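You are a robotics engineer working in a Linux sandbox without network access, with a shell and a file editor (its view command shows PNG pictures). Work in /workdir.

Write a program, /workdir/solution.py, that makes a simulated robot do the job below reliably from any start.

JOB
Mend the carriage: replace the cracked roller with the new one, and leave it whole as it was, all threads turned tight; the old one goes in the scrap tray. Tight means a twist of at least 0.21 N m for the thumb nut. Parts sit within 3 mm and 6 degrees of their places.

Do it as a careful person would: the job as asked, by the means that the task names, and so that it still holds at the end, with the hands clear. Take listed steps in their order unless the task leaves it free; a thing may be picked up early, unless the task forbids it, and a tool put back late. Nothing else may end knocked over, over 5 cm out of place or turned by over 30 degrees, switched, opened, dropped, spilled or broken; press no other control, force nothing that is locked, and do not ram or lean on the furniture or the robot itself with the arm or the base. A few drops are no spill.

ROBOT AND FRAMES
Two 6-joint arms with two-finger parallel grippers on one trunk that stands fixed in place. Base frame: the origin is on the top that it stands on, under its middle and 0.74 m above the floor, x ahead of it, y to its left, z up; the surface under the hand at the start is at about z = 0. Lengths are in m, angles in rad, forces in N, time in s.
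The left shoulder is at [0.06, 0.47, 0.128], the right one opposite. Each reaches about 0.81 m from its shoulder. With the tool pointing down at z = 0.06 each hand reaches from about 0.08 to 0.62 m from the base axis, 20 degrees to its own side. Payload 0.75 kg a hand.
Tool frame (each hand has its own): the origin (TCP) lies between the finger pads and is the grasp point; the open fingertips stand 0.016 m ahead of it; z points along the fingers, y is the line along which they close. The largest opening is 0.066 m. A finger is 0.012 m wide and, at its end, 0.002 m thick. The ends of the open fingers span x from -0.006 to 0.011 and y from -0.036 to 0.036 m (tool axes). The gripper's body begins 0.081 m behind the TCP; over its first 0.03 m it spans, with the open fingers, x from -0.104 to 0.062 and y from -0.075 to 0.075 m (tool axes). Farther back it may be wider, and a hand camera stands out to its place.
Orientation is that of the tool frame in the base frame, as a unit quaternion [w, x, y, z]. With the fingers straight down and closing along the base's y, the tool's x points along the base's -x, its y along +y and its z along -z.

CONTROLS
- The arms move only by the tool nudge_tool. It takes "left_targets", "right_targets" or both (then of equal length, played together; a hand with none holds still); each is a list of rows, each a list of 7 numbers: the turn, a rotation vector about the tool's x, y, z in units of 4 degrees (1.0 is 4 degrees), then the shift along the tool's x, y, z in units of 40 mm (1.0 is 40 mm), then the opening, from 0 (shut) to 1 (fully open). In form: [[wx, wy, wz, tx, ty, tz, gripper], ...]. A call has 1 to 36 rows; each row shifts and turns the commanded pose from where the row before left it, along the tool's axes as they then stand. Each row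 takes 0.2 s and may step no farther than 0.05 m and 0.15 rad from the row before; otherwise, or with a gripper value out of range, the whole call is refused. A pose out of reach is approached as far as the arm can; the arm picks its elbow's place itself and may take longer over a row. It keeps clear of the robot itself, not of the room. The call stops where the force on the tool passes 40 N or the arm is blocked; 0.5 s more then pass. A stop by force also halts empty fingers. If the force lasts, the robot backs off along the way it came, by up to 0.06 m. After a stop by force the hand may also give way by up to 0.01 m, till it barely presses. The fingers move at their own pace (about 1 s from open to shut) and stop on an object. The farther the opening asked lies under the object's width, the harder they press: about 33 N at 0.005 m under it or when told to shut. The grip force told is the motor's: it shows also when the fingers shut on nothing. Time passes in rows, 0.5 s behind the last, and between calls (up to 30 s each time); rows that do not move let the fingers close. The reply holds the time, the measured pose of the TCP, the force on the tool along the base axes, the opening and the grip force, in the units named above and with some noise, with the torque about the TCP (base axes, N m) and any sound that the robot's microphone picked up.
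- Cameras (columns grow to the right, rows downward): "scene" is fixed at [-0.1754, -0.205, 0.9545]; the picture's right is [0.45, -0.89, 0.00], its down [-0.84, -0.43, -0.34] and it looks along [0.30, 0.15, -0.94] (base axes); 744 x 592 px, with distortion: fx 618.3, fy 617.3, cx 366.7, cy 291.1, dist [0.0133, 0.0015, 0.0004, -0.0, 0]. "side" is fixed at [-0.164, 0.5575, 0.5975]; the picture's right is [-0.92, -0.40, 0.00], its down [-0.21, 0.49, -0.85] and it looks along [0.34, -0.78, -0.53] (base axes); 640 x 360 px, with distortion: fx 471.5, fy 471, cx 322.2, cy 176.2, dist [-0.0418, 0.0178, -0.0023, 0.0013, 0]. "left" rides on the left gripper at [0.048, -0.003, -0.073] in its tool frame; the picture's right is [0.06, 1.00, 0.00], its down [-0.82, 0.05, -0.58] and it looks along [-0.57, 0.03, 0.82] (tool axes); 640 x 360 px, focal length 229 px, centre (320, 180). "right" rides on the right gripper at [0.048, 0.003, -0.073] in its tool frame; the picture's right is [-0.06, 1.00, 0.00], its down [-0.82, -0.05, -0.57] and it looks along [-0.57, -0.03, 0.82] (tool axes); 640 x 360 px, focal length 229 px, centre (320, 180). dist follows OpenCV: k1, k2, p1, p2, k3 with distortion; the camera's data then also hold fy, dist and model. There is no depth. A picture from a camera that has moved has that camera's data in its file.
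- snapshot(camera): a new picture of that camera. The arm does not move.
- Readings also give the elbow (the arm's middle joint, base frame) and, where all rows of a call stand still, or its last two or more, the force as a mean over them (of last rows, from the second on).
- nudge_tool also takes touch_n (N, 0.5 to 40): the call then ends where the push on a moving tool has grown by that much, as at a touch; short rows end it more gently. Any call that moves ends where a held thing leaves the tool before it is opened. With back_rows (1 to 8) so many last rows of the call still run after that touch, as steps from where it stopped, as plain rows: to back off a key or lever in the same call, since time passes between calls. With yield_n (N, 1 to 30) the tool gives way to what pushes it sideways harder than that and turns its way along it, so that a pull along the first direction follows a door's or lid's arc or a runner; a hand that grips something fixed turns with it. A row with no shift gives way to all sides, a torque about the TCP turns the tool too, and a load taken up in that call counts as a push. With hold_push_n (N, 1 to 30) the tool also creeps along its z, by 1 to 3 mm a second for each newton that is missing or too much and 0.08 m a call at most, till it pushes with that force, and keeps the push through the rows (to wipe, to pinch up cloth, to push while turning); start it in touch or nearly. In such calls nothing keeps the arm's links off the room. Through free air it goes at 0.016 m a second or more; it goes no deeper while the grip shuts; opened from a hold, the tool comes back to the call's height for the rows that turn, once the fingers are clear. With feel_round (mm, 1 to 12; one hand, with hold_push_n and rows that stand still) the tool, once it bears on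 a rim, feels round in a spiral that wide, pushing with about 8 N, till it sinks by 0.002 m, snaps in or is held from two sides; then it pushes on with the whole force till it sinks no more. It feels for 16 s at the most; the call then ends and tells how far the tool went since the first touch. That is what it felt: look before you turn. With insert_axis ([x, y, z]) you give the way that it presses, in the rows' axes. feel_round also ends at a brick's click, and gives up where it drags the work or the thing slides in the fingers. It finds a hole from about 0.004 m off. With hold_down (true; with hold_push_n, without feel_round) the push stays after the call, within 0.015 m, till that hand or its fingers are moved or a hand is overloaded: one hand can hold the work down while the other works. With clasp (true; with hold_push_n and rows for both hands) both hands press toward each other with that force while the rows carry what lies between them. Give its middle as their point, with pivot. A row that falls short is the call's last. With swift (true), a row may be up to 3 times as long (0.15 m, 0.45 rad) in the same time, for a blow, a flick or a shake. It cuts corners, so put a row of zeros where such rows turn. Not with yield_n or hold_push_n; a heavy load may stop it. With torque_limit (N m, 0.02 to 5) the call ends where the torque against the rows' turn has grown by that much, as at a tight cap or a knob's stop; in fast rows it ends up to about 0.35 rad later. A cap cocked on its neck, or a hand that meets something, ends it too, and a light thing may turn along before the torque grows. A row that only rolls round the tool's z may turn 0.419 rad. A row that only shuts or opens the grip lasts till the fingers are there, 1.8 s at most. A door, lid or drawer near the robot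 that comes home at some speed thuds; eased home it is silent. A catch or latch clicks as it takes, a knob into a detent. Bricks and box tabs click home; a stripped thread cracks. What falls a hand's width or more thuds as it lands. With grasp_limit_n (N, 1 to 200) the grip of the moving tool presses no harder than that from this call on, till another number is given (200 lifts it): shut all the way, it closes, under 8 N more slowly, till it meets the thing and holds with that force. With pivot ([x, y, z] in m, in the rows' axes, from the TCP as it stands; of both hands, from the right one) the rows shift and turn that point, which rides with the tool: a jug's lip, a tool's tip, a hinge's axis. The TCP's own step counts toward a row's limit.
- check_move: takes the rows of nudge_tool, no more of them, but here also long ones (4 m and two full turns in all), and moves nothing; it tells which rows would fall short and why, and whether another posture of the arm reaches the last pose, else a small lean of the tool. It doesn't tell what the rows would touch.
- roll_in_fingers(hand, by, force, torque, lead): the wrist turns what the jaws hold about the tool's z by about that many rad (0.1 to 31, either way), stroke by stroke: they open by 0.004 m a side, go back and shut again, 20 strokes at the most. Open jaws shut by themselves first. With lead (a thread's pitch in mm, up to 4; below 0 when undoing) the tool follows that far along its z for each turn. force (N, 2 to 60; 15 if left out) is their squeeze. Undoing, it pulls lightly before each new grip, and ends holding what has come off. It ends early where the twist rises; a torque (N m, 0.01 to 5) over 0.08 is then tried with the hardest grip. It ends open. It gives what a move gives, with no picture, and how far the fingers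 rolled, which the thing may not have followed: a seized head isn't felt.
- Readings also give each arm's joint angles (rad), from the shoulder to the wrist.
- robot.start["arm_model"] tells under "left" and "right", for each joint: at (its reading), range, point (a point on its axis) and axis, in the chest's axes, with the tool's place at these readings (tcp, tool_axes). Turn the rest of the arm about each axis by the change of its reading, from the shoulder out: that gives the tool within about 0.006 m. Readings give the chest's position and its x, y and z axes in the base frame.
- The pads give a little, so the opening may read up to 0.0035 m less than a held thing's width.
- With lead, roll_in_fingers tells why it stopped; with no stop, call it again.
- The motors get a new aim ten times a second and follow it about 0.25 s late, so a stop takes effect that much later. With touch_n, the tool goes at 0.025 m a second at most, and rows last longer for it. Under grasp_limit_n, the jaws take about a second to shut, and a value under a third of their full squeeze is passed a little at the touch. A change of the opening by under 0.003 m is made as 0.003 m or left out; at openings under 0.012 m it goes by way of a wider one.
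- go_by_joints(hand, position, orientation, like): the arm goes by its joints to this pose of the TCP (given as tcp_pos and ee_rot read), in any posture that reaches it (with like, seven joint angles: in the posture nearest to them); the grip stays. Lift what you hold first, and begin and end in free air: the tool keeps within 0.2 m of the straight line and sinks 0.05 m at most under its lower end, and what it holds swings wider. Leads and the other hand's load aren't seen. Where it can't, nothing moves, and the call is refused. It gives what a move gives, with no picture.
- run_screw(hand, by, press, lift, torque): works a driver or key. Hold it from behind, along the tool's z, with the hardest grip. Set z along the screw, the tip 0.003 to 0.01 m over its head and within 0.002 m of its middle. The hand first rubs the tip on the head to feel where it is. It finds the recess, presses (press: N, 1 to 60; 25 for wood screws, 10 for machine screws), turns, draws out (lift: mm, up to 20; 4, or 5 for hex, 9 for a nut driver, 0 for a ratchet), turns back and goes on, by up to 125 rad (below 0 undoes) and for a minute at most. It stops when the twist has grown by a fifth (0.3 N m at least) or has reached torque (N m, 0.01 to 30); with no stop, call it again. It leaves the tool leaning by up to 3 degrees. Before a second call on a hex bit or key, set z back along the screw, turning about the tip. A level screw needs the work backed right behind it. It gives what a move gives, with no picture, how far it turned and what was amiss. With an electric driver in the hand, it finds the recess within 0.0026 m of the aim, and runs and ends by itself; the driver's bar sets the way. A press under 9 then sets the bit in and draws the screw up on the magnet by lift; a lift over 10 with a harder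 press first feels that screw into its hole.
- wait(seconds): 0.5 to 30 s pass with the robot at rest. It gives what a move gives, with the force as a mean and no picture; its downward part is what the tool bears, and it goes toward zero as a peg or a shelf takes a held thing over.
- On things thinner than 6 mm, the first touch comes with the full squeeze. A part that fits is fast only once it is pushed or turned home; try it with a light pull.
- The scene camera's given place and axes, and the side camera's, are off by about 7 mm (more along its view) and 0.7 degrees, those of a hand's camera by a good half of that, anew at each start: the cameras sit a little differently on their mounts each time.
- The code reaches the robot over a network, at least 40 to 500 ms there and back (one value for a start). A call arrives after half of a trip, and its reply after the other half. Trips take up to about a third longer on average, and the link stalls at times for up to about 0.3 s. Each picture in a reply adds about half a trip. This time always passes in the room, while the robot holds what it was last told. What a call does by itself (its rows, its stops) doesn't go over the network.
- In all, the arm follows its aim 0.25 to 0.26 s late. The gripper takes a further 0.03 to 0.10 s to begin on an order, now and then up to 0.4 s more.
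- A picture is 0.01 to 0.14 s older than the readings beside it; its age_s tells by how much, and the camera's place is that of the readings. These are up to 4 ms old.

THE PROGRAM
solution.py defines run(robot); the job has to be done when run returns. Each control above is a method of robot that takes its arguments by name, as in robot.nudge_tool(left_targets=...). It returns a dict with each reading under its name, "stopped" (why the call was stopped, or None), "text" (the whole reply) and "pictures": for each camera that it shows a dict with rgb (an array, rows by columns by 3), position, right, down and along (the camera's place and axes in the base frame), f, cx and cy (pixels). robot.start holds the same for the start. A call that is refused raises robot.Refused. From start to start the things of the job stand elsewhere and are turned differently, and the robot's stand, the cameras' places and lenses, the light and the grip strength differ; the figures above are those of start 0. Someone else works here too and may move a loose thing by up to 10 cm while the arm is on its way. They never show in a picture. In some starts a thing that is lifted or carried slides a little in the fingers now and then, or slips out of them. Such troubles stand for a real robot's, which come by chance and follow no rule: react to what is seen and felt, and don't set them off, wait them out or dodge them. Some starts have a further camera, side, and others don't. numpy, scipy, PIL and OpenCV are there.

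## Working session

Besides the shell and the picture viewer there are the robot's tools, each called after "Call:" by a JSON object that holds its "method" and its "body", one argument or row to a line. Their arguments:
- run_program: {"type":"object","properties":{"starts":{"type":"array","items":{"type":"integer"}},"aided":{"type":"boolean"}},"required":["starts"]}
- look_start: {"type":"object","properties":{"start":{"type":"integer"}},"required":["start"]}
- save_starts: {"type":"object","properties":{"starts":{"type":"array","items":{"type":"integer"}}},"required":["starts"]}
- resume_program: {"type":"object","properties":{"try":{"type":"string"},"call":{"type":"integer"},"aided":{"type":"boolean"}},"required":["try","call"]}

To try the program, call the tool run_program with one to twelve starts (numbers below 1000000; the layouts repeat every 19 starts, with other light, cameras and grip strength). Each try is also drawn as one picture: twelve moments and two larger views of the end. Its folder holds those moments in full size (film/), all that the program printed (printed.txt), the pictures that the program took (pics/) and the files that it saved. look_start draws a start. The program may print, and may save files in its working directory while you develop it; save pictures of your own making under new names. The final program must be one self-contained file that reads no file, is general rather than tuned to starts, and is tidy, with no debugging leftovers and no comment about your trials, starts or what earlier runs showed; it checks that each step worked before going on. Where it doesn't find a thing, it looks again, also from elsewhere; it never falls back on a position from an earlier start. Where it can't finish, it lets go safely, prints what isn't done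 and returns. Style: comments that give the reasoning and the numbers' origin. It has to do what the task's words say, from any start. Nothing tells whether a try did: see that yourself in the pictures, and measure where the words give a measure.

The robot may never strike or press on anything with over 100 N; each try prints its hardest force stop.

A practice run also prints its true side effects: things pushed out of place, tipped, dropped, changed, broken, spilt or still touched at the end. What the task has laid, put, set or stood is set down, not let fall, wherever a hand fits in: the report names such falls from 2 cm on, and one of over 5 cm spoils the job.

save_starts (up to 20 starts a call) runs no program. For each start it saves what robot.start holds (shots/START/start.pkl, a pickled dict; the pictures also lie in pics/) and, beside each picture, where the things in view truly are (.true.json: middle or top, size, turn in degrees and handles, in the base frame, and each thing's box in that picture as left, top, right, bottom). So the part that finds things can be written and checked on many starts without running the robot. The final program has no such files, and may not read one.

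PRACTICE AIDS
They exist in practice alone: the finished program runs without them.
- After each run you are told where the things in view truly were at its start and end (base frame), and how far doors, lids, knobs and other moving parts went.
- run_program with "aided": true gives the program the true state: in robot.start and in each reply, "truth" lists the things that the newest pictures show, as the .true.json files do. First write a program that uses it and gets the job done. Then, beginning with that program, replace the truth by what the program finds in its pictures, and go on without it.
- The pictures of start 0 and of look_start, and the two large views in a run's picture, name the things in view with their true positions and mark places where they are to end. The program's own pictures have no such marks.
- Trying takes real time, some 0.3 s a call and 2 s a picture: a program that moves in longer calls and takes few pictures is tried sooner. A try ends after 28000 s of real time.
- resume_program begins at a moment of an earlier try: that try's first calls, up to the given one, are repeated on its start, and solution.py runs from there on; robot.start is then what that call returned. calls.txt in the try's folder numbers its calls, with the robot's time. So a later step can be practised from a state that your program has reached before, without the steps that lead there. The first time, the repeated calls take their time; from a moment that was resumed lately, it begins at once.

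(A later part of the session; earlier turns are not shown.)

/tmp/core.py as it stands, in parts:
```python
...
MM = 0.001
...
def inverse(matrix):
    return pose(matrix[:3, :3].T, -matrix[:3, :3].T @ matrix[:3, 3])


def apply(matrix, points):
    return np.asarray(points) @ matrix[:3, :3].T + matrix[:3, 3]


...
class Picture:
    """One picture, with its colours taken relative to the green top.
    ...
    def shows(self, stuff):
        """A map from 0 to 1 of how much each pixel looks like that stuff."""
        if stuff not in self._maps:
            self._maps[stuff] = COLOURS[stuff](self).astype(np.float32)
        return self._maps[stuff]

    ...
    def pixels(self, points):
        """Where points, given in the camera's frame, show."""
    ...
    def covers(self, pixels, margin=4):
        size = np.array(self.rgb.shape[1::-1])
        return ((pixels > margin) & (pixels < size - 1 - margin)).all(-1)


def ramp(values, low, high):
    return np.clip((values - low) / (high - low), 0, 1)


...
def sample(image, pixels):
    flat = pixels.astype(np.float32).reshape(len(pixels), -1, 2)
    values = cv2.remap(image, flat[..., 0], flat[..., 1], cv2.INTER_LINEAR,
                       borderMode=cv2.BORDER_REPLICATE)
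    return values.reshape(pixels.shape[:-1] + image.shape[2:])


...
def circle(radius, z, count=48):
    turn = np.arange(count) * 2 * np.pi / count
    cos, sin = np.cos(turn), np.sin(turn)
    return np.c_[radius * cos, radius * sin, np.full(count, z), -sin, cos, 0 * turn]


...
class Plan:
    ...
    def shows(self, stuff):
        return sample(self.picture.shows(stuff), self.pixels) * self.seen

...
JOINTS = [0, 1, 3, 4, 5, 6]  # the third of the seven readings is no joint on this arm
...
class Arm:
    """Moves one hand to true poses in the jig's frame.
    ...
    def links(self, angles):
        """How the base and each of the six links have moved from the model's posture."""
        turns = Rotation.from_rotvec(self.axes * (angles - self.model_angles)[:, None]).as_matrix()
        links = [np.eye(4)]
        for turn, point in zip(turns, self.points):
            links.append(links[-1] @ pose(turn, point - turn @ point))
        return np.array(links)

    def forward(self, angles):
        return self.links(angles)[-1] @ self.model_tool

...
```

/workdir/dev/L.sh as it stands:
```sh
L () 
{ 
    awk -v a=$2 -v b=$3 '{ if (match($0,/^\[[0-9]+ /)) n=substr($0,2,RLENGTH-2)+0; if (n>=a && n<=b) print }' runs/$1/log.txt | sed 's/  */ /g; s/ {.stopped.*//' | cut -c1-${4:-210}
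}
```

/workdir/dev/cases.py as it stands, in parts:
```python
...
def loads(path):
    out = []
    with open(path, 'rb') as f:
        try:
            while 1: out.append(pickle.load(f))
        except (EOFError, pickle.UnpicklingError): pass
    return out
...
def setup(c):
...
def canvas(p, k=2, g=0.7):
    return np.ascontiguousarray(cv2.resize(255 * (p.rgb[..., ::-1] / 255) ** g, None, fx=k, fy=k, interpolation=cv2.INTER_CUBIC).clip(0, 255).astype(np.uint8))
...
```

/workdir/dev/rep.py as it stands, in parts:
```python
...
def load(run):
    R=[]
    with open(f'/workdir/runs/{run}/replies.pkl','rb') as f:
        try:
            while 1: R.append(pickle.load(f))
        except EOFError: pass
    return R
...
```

View /workdir/view/a.png

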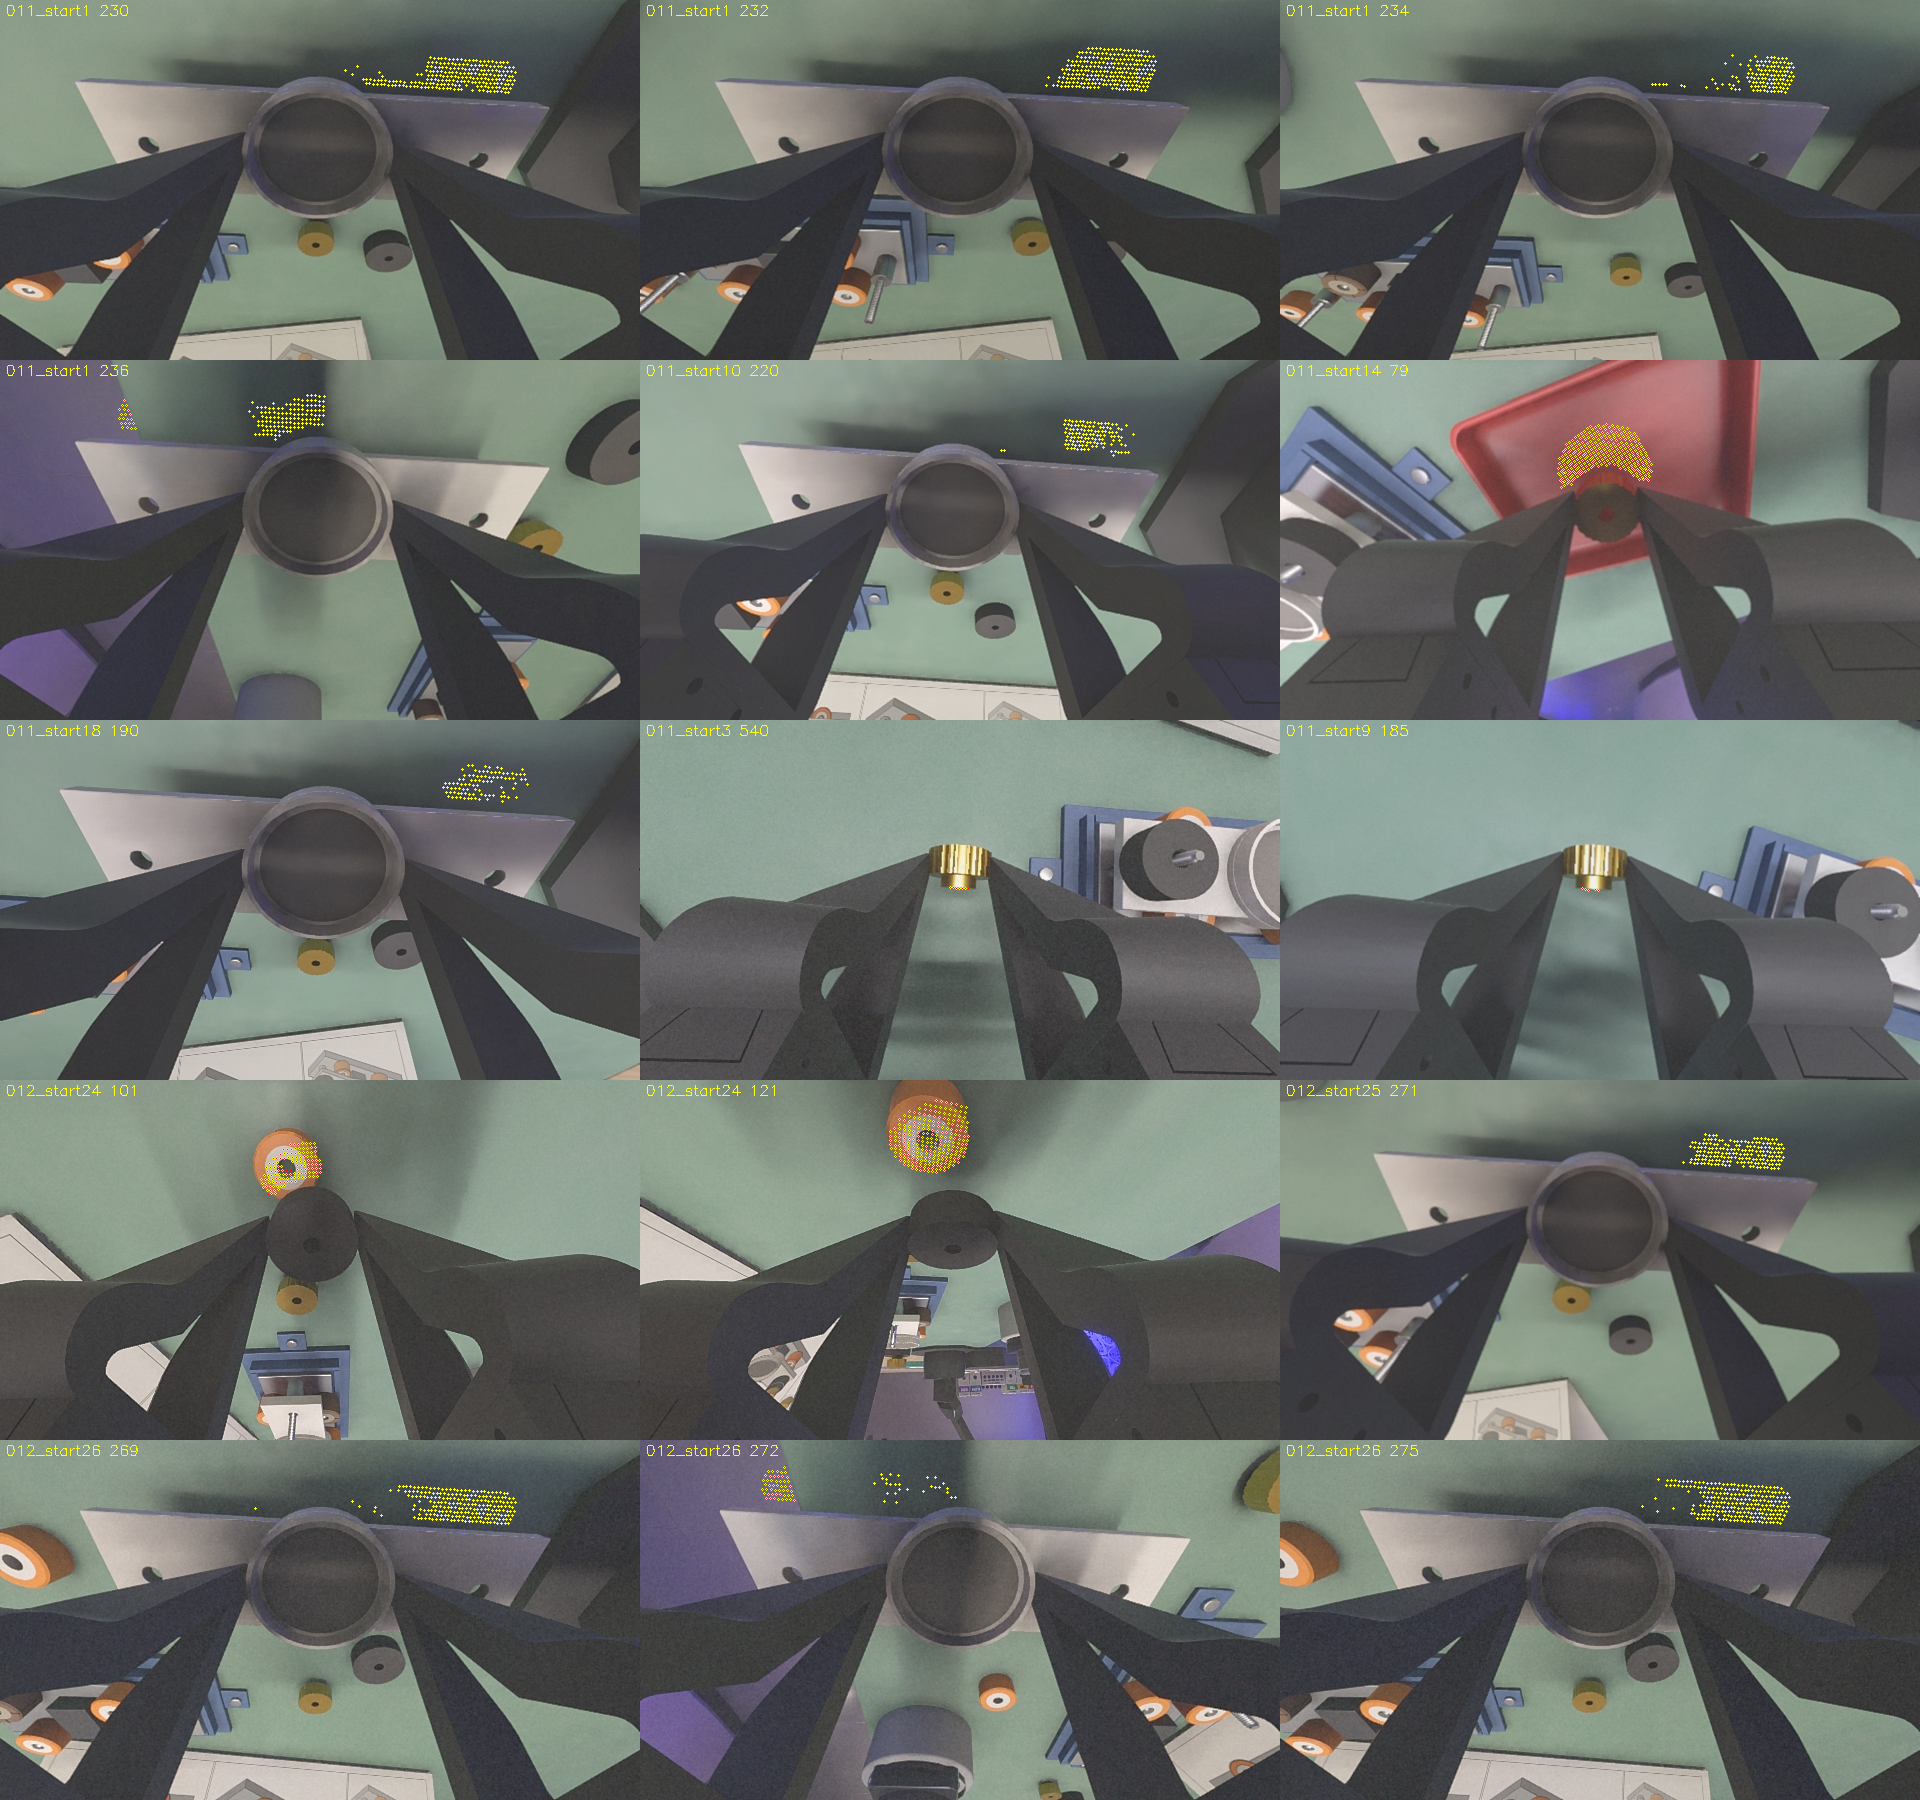

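```bash
cd /workdir && grep -h "   ! " runs/01[0-2]_*/log.txt | grep -v "INJECTED\|torque_limit" | sed 's/  */ /g' | cut -c1-330 | sed 's/^\[[0-9]* [0-9]*s\]//' | sort | uniq -c | sort -rn | head -30; grep -l "   ! .*\(body\|leant\|reach\)" runs/01[0-2]_*/log.txt
```

```text
    211  ! nudge_tool {} -> None {'stops so far': '1, the hardest at 43 N'}
    163  ! nudge_tool {} -> None {'stops so far': '1, the hardest at 46 N'}
      8  ! nudge_tool {'touch_n': 20} -> None {'stops so far': '1, the hardest at 46 N'}
      8  ! nudge_tool {'touch_n': 20} -> None {'stops so far': '1, the hardest at 43 N'}
      4  ! nudge_tool {'touch_n': 20} -> stopped in row 6 (right hand): the force on the tool changed by as much as was asked; the commanded pose now lies on the row's line, as far along as the tool got {}
      2  ! nudge_tool {'touch_n': 20} -> stopped in row 4 (right hand): the force on the tool changed by as much as was asked; the commanded pose now lies on the row's line, as far along as the tool got {}
      1  ! nudge_tool {} -> stopped in row 6 (left hand): the held thing left the tool; the commanded pose is now the measured one {}
      1  ! nudge_tool {} -> stopped in row 5 (left hand): the force on the tool passed its limit at 43 N (the readings are from after the stop); the commanded pose is now the measured one {}
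      1  ! nudge_tool {} -> stopped in row 33 (left hand): the held thing left the tool; the commanded pose is now the measured one {}
      1  ! nudge_tool {} -> stopped in row 32 (left hand): the arm was blocked; the commanded pose is now the measured one {'left hand out of reach, approached as far as the arm can': "row 31 (row 31: the arm would meet the robot's body; short by 0.023 m and 0.035 rad)", 'the left forearm leant on something, up to 22 N': ''}
      1  ! nudge_tool {} -> stopped in row 3 (left hand): the force on the tool passed its limit at 46 N (the readings are from after the stop); the commanded pose is now the measured one {'stops so far': '1, the hardest at 46 N'}
      1  ! nudge_tool {} -> stopped in row 3 (left hand): the force on the tool passed its limit at 43 N (the readings are from after the stop); the commanded pose is now the measured one {'stops so far': '1, the hardest at 43 N'}
      1  ! nudge_tool {} -> stopped in row 2 (right hand): the force on the tool passed its limit at 42 N (the readings are from after the stop); the commanded pose is now the measured one {}
      1  ! nudge_tool {} -> stopped in row 2 (left hand): the force on the tool passed its limit at 49 N (the readings are from after the stop); the commanded pose is now the measured one {}
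      1  ! nudge_tool {} -> None {'the left forearm leant on something, up to 9 N': ''}
      1  ! nudge_tool {} -> None {'the left forearm leant on something, up to 8 N': ''}
      1  ! nudge_tool {} -> None {'the left forearm leant on something, up to 7 N': ''}
      1  ! nudge_tool {} -> None {'the left forearm leant on something, up to 4 N': ''}
      1  ! nudge_tool {} -> None {'the left forearm leant on something, up to 19 N': ''}
      1  ! nudge_tool {} -> None {'right hand out of reach, approached as far as the arm can': "row 9 (row 9: the arm can't take that pose from this posture; short by 0.008 m and 0.07 rad)"}
      1  ! nudge_tool {} -> None {'right hand out of reach, approached as far as the arm can': "row 3 (row 3: the arm would meet the robot's body; short by 0.007 m and 0.0 rad)", 'the right forearm leant on something, up to 6 N': ''}
      1  ! nudge_tool {} -> None {'right hand out of reach, approached as far as the arm can': "row 14 (row 14: the arm would meet the robot's body; short by 0.012 m and 0.052 rad)", 'the right forearm leant on something, up to 5 N': ''}
      1  ! nudge_tool {} -> None {'right hand out of reach, approached as far as the arm can': "row 1 (row 1: the arm would meet the robot's body; short by 0.012 m and 0.017 rad)"}
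      1  ! nudge_tool {} -> None {'right hand out of reach, approached as far as the arm can': "row 1 (row 1: the arm would meet the robot's body; short by 0.011 m and 0.052 rad)"}
      1  ! nudge_tool {} -> None {'right hand out of reach, approached as far as the arm can': "row 1 (row 1: the arm would meet the robot's body; short by 0.007 m and 0.017 rad)"}
      1  ! nudge_tool {} -> None {'left hand out of reach, approached as far as the arm can': 'row 3 (row 3: joint 5 at its end (1 is at the shoulder); short by 0.009 m and 0.0 rad)'}
      1  ! nudge_tool {} -> None {'left hand out of reach, approached as far as the arm can': "row 8 (row 8: the arm would meet the robot's body; short by 0.001 m and 0.087 rad)", 'the left forearm leant on something, up to 7 N': ''}
      1  ! nudge_tool {} -> None {'left hand out of reach, approached as far as the arm can': "row 3 (row 3: the arm would meet the robot's body; short by 0.005 m and 0.0 rad)", 'the left forearm leant on something, up to 9 N': ''}
      1  ! nudge_tool {} -> None {'left hand out of reach, approached as far as the arm can': "row 2 (row 2: the arm would meet the robot's body; short by 0.012 m and 0.017 rad)", 'the left forearm leant on something, up to 19 N': ''}
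      1  ! nudge_tool {} -> None {'left hand out of reach, approached as far as the arm can': "row 2 (row 2: the arm would meet the robot's body; short by 0.007 m and 0.0 rad)", 'the left forearm leant on something, up to 13 N': ''}
runs/011_start14/log.txt
runs/011_start9/log.txt
runs/012_start20/log.txt
runs/012_start21/log.txt
runs/012_start24/log.txt
```

```bash
cd /workdir && python3 - <<'E'
import pickle,numpy as np
np.set_printoptions(suppress=True,precision=3,linewidth=200)
s=pickle.load(open('shots/0/start.pkl','rb'))
for k,v in s['arm_model']['left'].items(): print(k,np.array(v))
print([k for k in s])
E
```

```text
at [0.931 0.412 0.    1.037 0.001 1.714 0.923]
range [[-3.054  3.054]
 [-1.815  1.222]
 [ 0.     0.   ]
 [ 0.035  3.107]
 [-3.054  3.054]
 [-1.833  2.199]
 [-3.054  3.054]]
point [[ 0.06   0.47  -0.048]
 [ 0.06   0.47   0.   ]
 [ 0.06   0.47   0.   ]
 [ 0.164  0.33   0.251]
 [ 0.283  0.171  0.275]
 [ 0.342  0.091  0.287]
 [ 0.341  0.093  0.183]]
axis [[ 0.     0.    -1.   ]
 [ 0.802  0.597  0.   ]
 [ 0.     0.     0.   ]
 [ 0.802  0.597  0.   ]
 [-0.593  0.796 -0.121]
 [ 0.802  0.597 -0.001]
 [ 0.014 -0.017  1.   ]]
slides [False False False False False False False]
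tcp [0.34  0.094 0.088]
tool_axes [[-1.     0.007  0.013]
 [ 0.008  1.     0.017]
 [-0.013  0.017 -1.   ]]
['stopped', 'text', 't', 'left_tcp_pos', 'left_ee_rot', 'left_contact_force', 'left_torque', 'left_opening', 'left_grasp_force', 'left_joint angles', 'left_elbow', 'right_tcp_pos', 'right_ee_rot', 'right_contact_force', 'right_torque', 'right_opening', 'right_grasp_force', 'right_joint angles', 'right_elbow', 'chest position', 'chest axes', 'pictures', 'arm_model']
```

View /workdir/start0/pics/000_side.png

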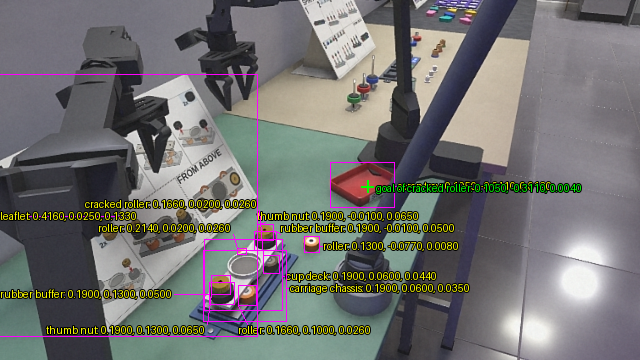

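```bash
cd /workdir && cat > dev/mast.py <<'E'
import sys,glob; sys.path.insert(0,'/workdir/dev')
from cases import *
class R: pass
for run in ['011_start14','011_start9','012_start20','012_start21','012_start24','012_start31','012_start35']:
    L=loads(f'/workdir/runs/{run}/replies.pkl'); r=R(); r.start=L[0][2]
    arms={s:Arm(r,s) for s in ('left','right')}; ok=[]
    for n,(name,kw,rep) in enumerate(L):
        if name!='nudge_tool': continue
        s='left' if 'left_targets' in kw else 'right'; a=arms[s]; q=np.array(rep[s+'_joint angles'])[JOINTS]; K=a.links(q)
        P=[apply(K[i],a.points[i]) for i in (1,2,4,5)]+[a.forward(q)[:3,3]]
        d=[]
        for u,v in zip(P,P[1:]):
            pts=np.linspace(u,v,30); h=np.hypot(pts[:,0],pts[:,1]); d.append((round(h.min()*1000),round(pts[h.argmin(),2]*1000)))
        bad=[k+str(v) for k,v in rep.items() if 'leant' in k or 'out of reach' in k]
        if bad: print(run,n,s,np.round(q,2).tolist(),d,'tcp',np.round(P[-1]*1000),' '.join(bad)[-110:])
        else: ok.append((min(x[0] for x in d[:3]),n,d))
    print('   ok',sorted(ok)[:3])
E
python3 dev/mast.py
```

```text
011_start14 119 left [1.62, 0.9, 0.84, -0.64, 1.13, 1.2] [(204, 268), (37, 233), (102, 218), (157, 135)] tcp [ 137. -162.   61.] rm would meet the robot's body; short by 0.001 m and 0.087 rad) the left forearm leant on something, up to 7 N
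011_start14 121 left [1.62, 0.9, 0.85, -0.65, 1.13, 1.21] [(204, 268), (38, 232), (102, 216), (158, 134)] tcp [ 140. -161.   59.] the left forearm leant on something, up to 8 N
011_start14 122 left [1.62, 0.87, 0.89, -0.66, 1.14, 1.22] [(207, 275), (37, 236), (98, 218), (152, 136)] tcp [ 141. -152.   61.]  arm would meet the robot's body; short by 0.005 m and 0.0 rad) the left forearm leant on something, up to 9 N
011_start14 123 left [0.29, -0.43, 2.07, -0.02, 1.66, -0.24] [(474, 128), (468, 416), (489, 302), (487, 208)] tcp [250. 418. 208.] the left forearm leant on something, up to 7 N
011_start14 155 left [1.69, 0.63, 1.05, -0.86, 1.16, 0.88] [(249, 336), (5, 310), (49, 304), (114, 237)] tcp [ 127. -132.  177.] m would meet the robot's body; short by 0.023 m and 0.035 rad) the left forearm leant on something, up to 22 N
011_start14 157 left [1.72, 0.57, 1.1, -0.86, 1.2, 0.9] [(262, 348), (13, 322), (39, 318), (92, 251)] tcp [ 112. -115.  190.] the left forearm leant on something, up to 4 N
011_start14 158 left [1.72, 0.58, 1.08, -0.88, 1.21, 0.91] [(259, 346), (11, 322), (41, 318), (96, 253)] tcp [ 116. -119.  193.] m would meet the robot's body; short by 0.012 m and 0.017 rad) the left forearm leant on something, up to 19 N
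011_start14 160 left [1.72, 0.58, 1.07, -0.87, 1.21, 0.9] [(259, 345), (10, 323), (42, 319), (97, 253)] tcp [ 117. -119.  194.] the left forearm leant on something, up to 19 N
011_start14 161 left [1.72, 0.58, 1.07, -0.88, 1.23, 0.9] [(259, 345), (10, 323), (42, 320), (96, 254)] tcp [ 119. -116.  194.] arm would meet the robot's body; short by 0.007 m and 0.0 rad) the left forearm leant on something, up to 13 N
011_start14 162 left [0.1, -0.09, 1.67, -0.01, 1.9, -0.45] [(474, 128), (476, 432), (567, 331), (551, 241)] tcp [324. 445. 241.] the left forearm leant on something, up to 9 N
   ok [(5, 156, [(249, 336), (5, 309), (49, 303), (113, 236)]), (86, 88, [(319, 391), (86, 220), (86, 220), (125, 146)]), (91, 85, [(316, 390), (91, 198), (91, 198), (139, 124)])]
011_start9 769 left [1.68, 0.13, 1.89, -0.52, 0.68, 1.26] [(377, 418), (107, 288), (71, 201), (67, 166)] tcp [ 72.   5. 123.] ched as far as the arm canrow 17 (row 17: the arm would meet the robot's body; short by 0.008 m and 0.052 rad)
   ok [(71, 771, [(377, 418), (107, 289), (71, 203), (67, 168)]), (77, 772, [(395, 423), (115, 316), (77, 232), (72, 195)]), (77, 773, [(395, 423), (115, 316), (77, 232), (72, 195)])]
012_start20 141 right [1.27, -0.12, 2.49, 0.06, 0.09, 0.0] [(451, 433), (279, 217), (236, 135), (208, 61)] tcp [ 165. -127.   61.] far as the arm canrow 9 (row 9: the arm can't take that pose from this posture; short by 0.008 m and 0.07 rad)
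   ok [(158, 132, [(431, 431), (175, 282), (158, 195), (157, 165)]), (159, 133, [(385, 421), (173, 212), (159, 125), (158, 109)]), (159, 135, [(364, 413), (168, 193), (159, 112), (159, 106)])]
012_start21 272 left [0.03, 0.25, 0.66, 0.03, 2.19, -1.49] [(474, 128), (504, 404), (629, 587), (629, 483)] tcp [437. 454. 388.] ed as far as the arm canrow 3 (row 3: joint 5 at its end (1 is at the shoulder); short by 0.009 m and 0.0 rad)
   ok [(157, 16, [(294, 361), (157, 344), (165, 341), (169, 236)]), (159, 15, [(296, 362), (159, 342), (166, 338), (171, 233)]), (166, 12, [(294, 358), (166, 364), (176, 365), (178, 261)])]
012_start24 250 right [1.63, 0.84, 1.0, -0.87, 1.21, 1.06] [(211, 283), (32, 223), (86, 200), (145, 130)] tcp [168. 125.  66.] arm would meet the robot's body; short by 0.007 m and 0.0 rad) the right forearm leant on something, up to 6 N
012_start24 266 right [1.64, 0.91, 0.82, -0.72, 0.95, 1.18] [(201, 265), (30, 231), (101, 216), (170, 142)] tcp [124. 200.  76.] m would meet the robot's body; short by 0.012 m and 0.052 rad) the right forearm leant on something, up to 5 N
012_start24 267 right [1.64, 0.91, 0.82, -0.72, 0.95, 1.18] [(201, 265), (30, 231), (101, 216), (170, 143)] tcp [124. 200.  76.] oached as far as the arm canrow 1 (row 1: the arm would meet the robot's body; short by 0.011 m and 0.052 rad)
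012_start24 269 right [1.63, 0.91, 0.82, -0.72, 0.95, 1.18] [(201, 265), (31, 231), (101, 216), (170, 143)] tcp [124. 200.  76.] oached as far as the arm canrow 1 (row 1: the arm would meet the robot's body; short by 0.012 m and 0.017 rad)
012_start24 270 right [1.63, 0.91, 0.82, -0.72, 0.95, 1.18] [(201, 265), (31, 231), (101, 216), (170, 143)] tcp [124. 200.  76.] oached as far as the arm canrow 1 (row 1: the arm would meet the robot's body; short by 0.007 m and 0.017 rad)
   ok [(23, 272, [(198, 260), (23, 253), (105, 249), (172, 176)]), (30, 249, [(216, 291), (30, 246), (85, 229), (142, 157)]), (31, 271, [(201, 265), (31, 231), (101, 216), (170, 143)])]
   ok [(37, 288, [(214, 287), (37, 307), (95, 240), (95, 211)]), (46, 289, [(220, 295), (46, 266), (94, 190), (94, 150)]), (47, 291, [(215, 286), (47, 251), (97, 132), (97, 37)])]
   ok [(151, 228, [(276, 342), (151, 272), (161, 254), (167, 149)]), (151, 229, [(271, 336), (151, 257), (161, 236), (167, 131)]), (151, 230, [(271, 336), (151, 256), (161, 235), (166, 131)])]
```

```bash
cd /workdir && . dev/L.sh; grep -n "INJECTED" runs/012_start21/log.txt | cut -c1-120; L 012_start21 225 262 190 | grep -v "best grip"; cat dev/evalc.py; ls /tmp/*cases.pkl
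```

```text
156:[243 406s]    ! nudge_tool {} -> INJECTED DROP of left buffer row 3/17 {}
[226 379s] look left [-0.1 69.1 97. ] tilt [-0.1 -0.2] yaw -90.1 | ok 120 0.92 innov 0.11 [ 0.2 0.2 -0. ] chassis [ 0.5 -0.8] 0.08
[226 379s] held left thumb nut [-0.1 70.3 78. ] tilt [0.1 0. ] yaw 0.2 hand [ 1.1 -0. 19. ] [-0.2 -0.2] shares [0.95] true [ 0. 70. 78.] tilt 0 yaw 121.0
[226 379s] SET_DOWN left [-18.4 174.3 0. ] tilt [0. 0.] yaw -0.0 -1.5708
[229 384s] look left [-19.1 173.1 54.2] tilt [-0.1 -0.3] yaw -89.9 | ok 135 0.81 innov 0.05 [-0. 0.4 -0.1] chassis [ 0.1 -0.4] 0.07
[229 384s] held left thumb nut [-19. 173.9 35. ] tilt [-0.2 0.4] yaw 0.4 hand [ 0.7 0.1 19.3] [-0.7 0.1] shares [0.9] true [-19. 174. 35.] tilt 0 yaw 121.0
[231 388s] move [-18.7 173.3 19. ] tilt [ 0.3 -0.8] yaw -89.7 off [-0.3 0.1 0.8] F [-0.4 0.3 6.4]
[234 391s] look left [-18.5 173.3 49.8] tilt [ 0. -0.6] yaw -89.7 | ok 190 0.89 innov 0.12 [ 0.2 -0.1 -0.2] chassis [0. 0.] -0.03
[234 391s] PUT_ASIDE left left buffer
[234 391s] TAKE left left buffer
[237 395s] look left [ 0.4 68.3 93.9] tilt [-0.2 0.4] yaw -89.8 | ok 218 0.93 innov 0.02 [0. 0.1 0.2] chassis [ 0.3 -0.6] -0.00
[237 395s] on post left buffer [ 0.1 69.5 42.4] tilt [-0.1 0.3] yaw -0.0 n 44 0.96 true [ 0. 70. 43.] tilt 0 yaw 0.0
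[238 396s] settle True in 0 off [-0.7 1.1 -1.3] tilt [ 0.2 -0.2]
[239 398s] settle True in 0 off [ 0.4 -0.2 0.3] tilt [ 0.2 -0.1]
[240 399s] grip 35.3 32.7 N [ 0.7 68.8 61.4] tilt [0.1 0.1] yaw -89.9 F [ 1.1 -1.7 -0.6]
[242 402s] look left [ 1.2 69.9 90.5] tilt [-0.3 0.1] yaw -89.8 | ok 133 0.94 innov 0.03 [ 0.1 0.4 -0.2] chassis [ 0.4 -0.6] 0.05
[242 402s] held left buffer [ 1.3 70.8 71.4] tilt [-0.7 1.2] yaw 0.1 hand [ 1. 0. 19.1] [-1. 0.4] shares [0.91] true [ 1. 71. 72.] tilt 0 yaw 0.0
[242 402s] SET_DOWN left [-62.8 219.9 0. ] tilt [0. 0.] yaw -0.0 -1.5708
[243 406s] ! nudge_tool {} -> INJECTED DROP of left buffer row 3/17 {}
the left buffer slipped out of the fingers; trying again
[245 409s] SEARCH left buffer
[248 412s] look left [-17.4 109.9 132.6] tilt [-0.4 0.8] yaw -90.6 | ok 255 0.90 innov 0.09 [-0. -0.3 -0.2] chassis [0.4 0.2] 0.02
[248 412s] spot left buffer [ -56.1 -134.4 0. ] tilt [0. 0.] yaw -0.0 0.36 
[248 412s] spot left buffer [-26.1 -54.4 0. ] tilt [0. 0.] yaw -0.0 0.31 
[248 412s] spot left buffer None 0.21 
[248 412s] locate left buffer False [-17.2 112.5 76.1] tilt [-0.5 1.2] yaw 0.1 T 0 shares [0.14 0.08 0.16 0.11 0.2 0.2 0.19 0.22 0.05 0.25 0.17 0.28 0.48 0.44 0.52 0.08] true [-169. 268. 11.
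[251 418s] spot left buffer [249.1 377.1 0. ] tilt [0. 0.] yaw -0.0 0.66 true [-169. 268. 11.] tilt 90 yaw 36.0
[254 423s] look left [248.6 378.4 131.1] tilt [0.1 0. ] yaw -90.3 | no 0 0.00 innov 0.00 [0. 0. 0.] chassis [0.4 0.2] 0.02
[254 423s] spot left buffer [258.2 162.2 0. ] tilt [0. 0.] yaw -0.0 0.85 
[254 423s] locate left buffer True [267.7 178.1 16.9] tilt [-47.5 -19.9] yaw -159.5 T 64 shares [0.45 0.44 0.36 0.39 0.44 0.49 0.38 0.24 0.5 0.72 0.38 0.72 0.38 0.35 0.46 0.42] true [ 54. -1
[254 423s] TAKE left left buffer
the left hand found no grip on the left buffer; trying again
[256 427s] TAKE left left buffer
the left hand found no grip on the left buffer; trying again
[258 431s] TAKE left left buffer
the left hand found no grip on the left buffer; trying again
[260 435s] TAKE left left buffer
the left hand found no grip on the left buffer; trying again
[262 438s] TAKE left left buffer
the left hand found no grip on the left buffer; trying again
"""Re-runs locate / measure_load on stored cases and prints those that differ from the truth."""
import sys; sys.path.insert(0,'/workdir/dev')
from cases import *
import time
for kind in sys.argv[1:]:
    K=pickle.load(open(f'/tmp/{kind}cases.pkl','rb')); bad=0; errs=[]; t0=time.time()
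    for c in K:
        b,part,p=setup(c); p0,t=c['true']
        if c['held']: b.measure_load(p,part); ok=True
        elif len(c['args'])==1: continue
        else: ok=b.locate(p,part,*c['args'])
        mid=p0+part.shape.middle; vis=p.covers(p.pixels(apply(inverse(p.camera),mid)),10) and sample(p.hidden,p.pixels(apply(inverse(p.camera),mid[None])))[0]<0.5
        if not ok:
            if vis: print(kind,c['run'][9:],c['n'],'NOT FOUND',t['tilt'],mid*1000); bad+=1
            continue
        e=(part.middle()-mid)*1000; tl=np.degrees(tilt_of(part.where())); tt=t['tilt']
        if not part.shape.boss: tl,tt=min(tl,180-tl),min(tt,180-tt)
        if c['held']: errs.append(np.r_[e,abs(tl-tt)])
        if abs(tl-tt)>6 or np.linalg.norm(e)>(3 if c['held'] else 6):
            print(kind,c['run'][9:],c['n'],'held' if c['held'] else 'loose',f'tilt {tl:.0f}/{tt}',e,f'd {np.linalg.norm(p.camera[:3,3]-mid)*1000:.0f}',mid*1000,'' if vis else 'unseen'); bad+=1
    errs=np.array(errs); print(kind,'bad',bad,'of',len(K),'held err med',np.median(errs,0),'p90',np.percentile(abs(errs),90,axis=0),f'{time.time()-t0:.0f}s')
/tmp/buffercases.pkl
/tmp/deckcases.pkl
/tmp/nutcases.pkl
/tmp/rollercases.pkl
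```

```bash
cd /workdir && cat > dev/dark.py <<'E'
import sys; sys.path.insert(0,'/workdir/dev')
from cases import *
R=loads('/workdir/runs/012_start21/replies.pkl'); rows=[]
for n in (248,251,254):
    p=Picture(list(R[n][2]['pictures'].values())[0])
    g=lambda m: cv2.cvtColor((m.clip(0,1)*255).astype(np.uint8),cv2.COLOR_GRAY2BGR)
    row=np.hstack([canvas(p,1),g(p.shows('dark')),g(ramp(p.light,-0.45,-0.8)*ramp(p.red,0.07,0.13)*(1-p.shows('jig')*ramp(p.blue-p.red,0.1,0.15)))])
    rows.append(cv2.resize(row,(1920,row.shape[0]*1920//row.shape[1])))
cv2.imwrite('/workdir/view/a.png',np.vstack(rows))
# buffer colours
for c in pickle.load(open('/tmp/buffercases.pkl','rb'))[::6]:
    b,part,p=setup(c); p0,t=c['true']
    if t.get('tilt',9)>3: continue
    px=p.pixels(apply(inverse(p.camera),circle(12*MM,14*MM)[:,:3]+p0)); ok=p.covers(px)&(sample(p.hidden,px)<0.1)
    if ok.sum()>20: print(c['run'][9:],c['n'],c['held'],[round(float(np.median(sample(m,px)[ok])),2) for m in (p.red,p.blue,p.light)],end=' | ')
E
python3 dev/dark.py
```

```text
1 132 True [0.18, 0.2, -1.35] | 1 356 False [0.21, 0.13, -0.97] | 1 380 False [0.2, 0.16, -1.16] | 10 205 True [0.2, 0.12, -1.18] | 10 344 False [0.21, 0.1, -1.0] | 10 362 True [0.21, 0.13, -1.39] | 10 374 True [0.2, 0.13, -1.37] | 10 403 False [0.21, 0.12, -1.28] | 11 190 True [0.23, 0.09, -1.19] | 17 319 False [0.21, 0.13, -1.01] | 18 90 True [0.2, 0.12, -1.36] | 18 323 False [0.21, 0.1, -0.82] | 18 370 False [0.21, 0.11, -1.03] | 18 392 False [0.21, 0.12, -1.3] | 2 295 True [0.2, 0.12, -1.15] | 2 315 True [0.19, 0.14, -1.22] | 3 93 True [0.21, 0.12, -1.17] | 3 338 False [0.21, 0.12, -1.0] | 6 114 True [0.19, 0.17, -1.24] | 8 174 True [0.23, 0.09, -1.2] | 8 306 True [0.24, 0.09, -1.17] | 8 330 True [0.23, 0.12, -1.2] | 9 92 True [0.21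, 0.11, -1.21] | 9 389 True [0.21, 0.1, -1.28] | 
```

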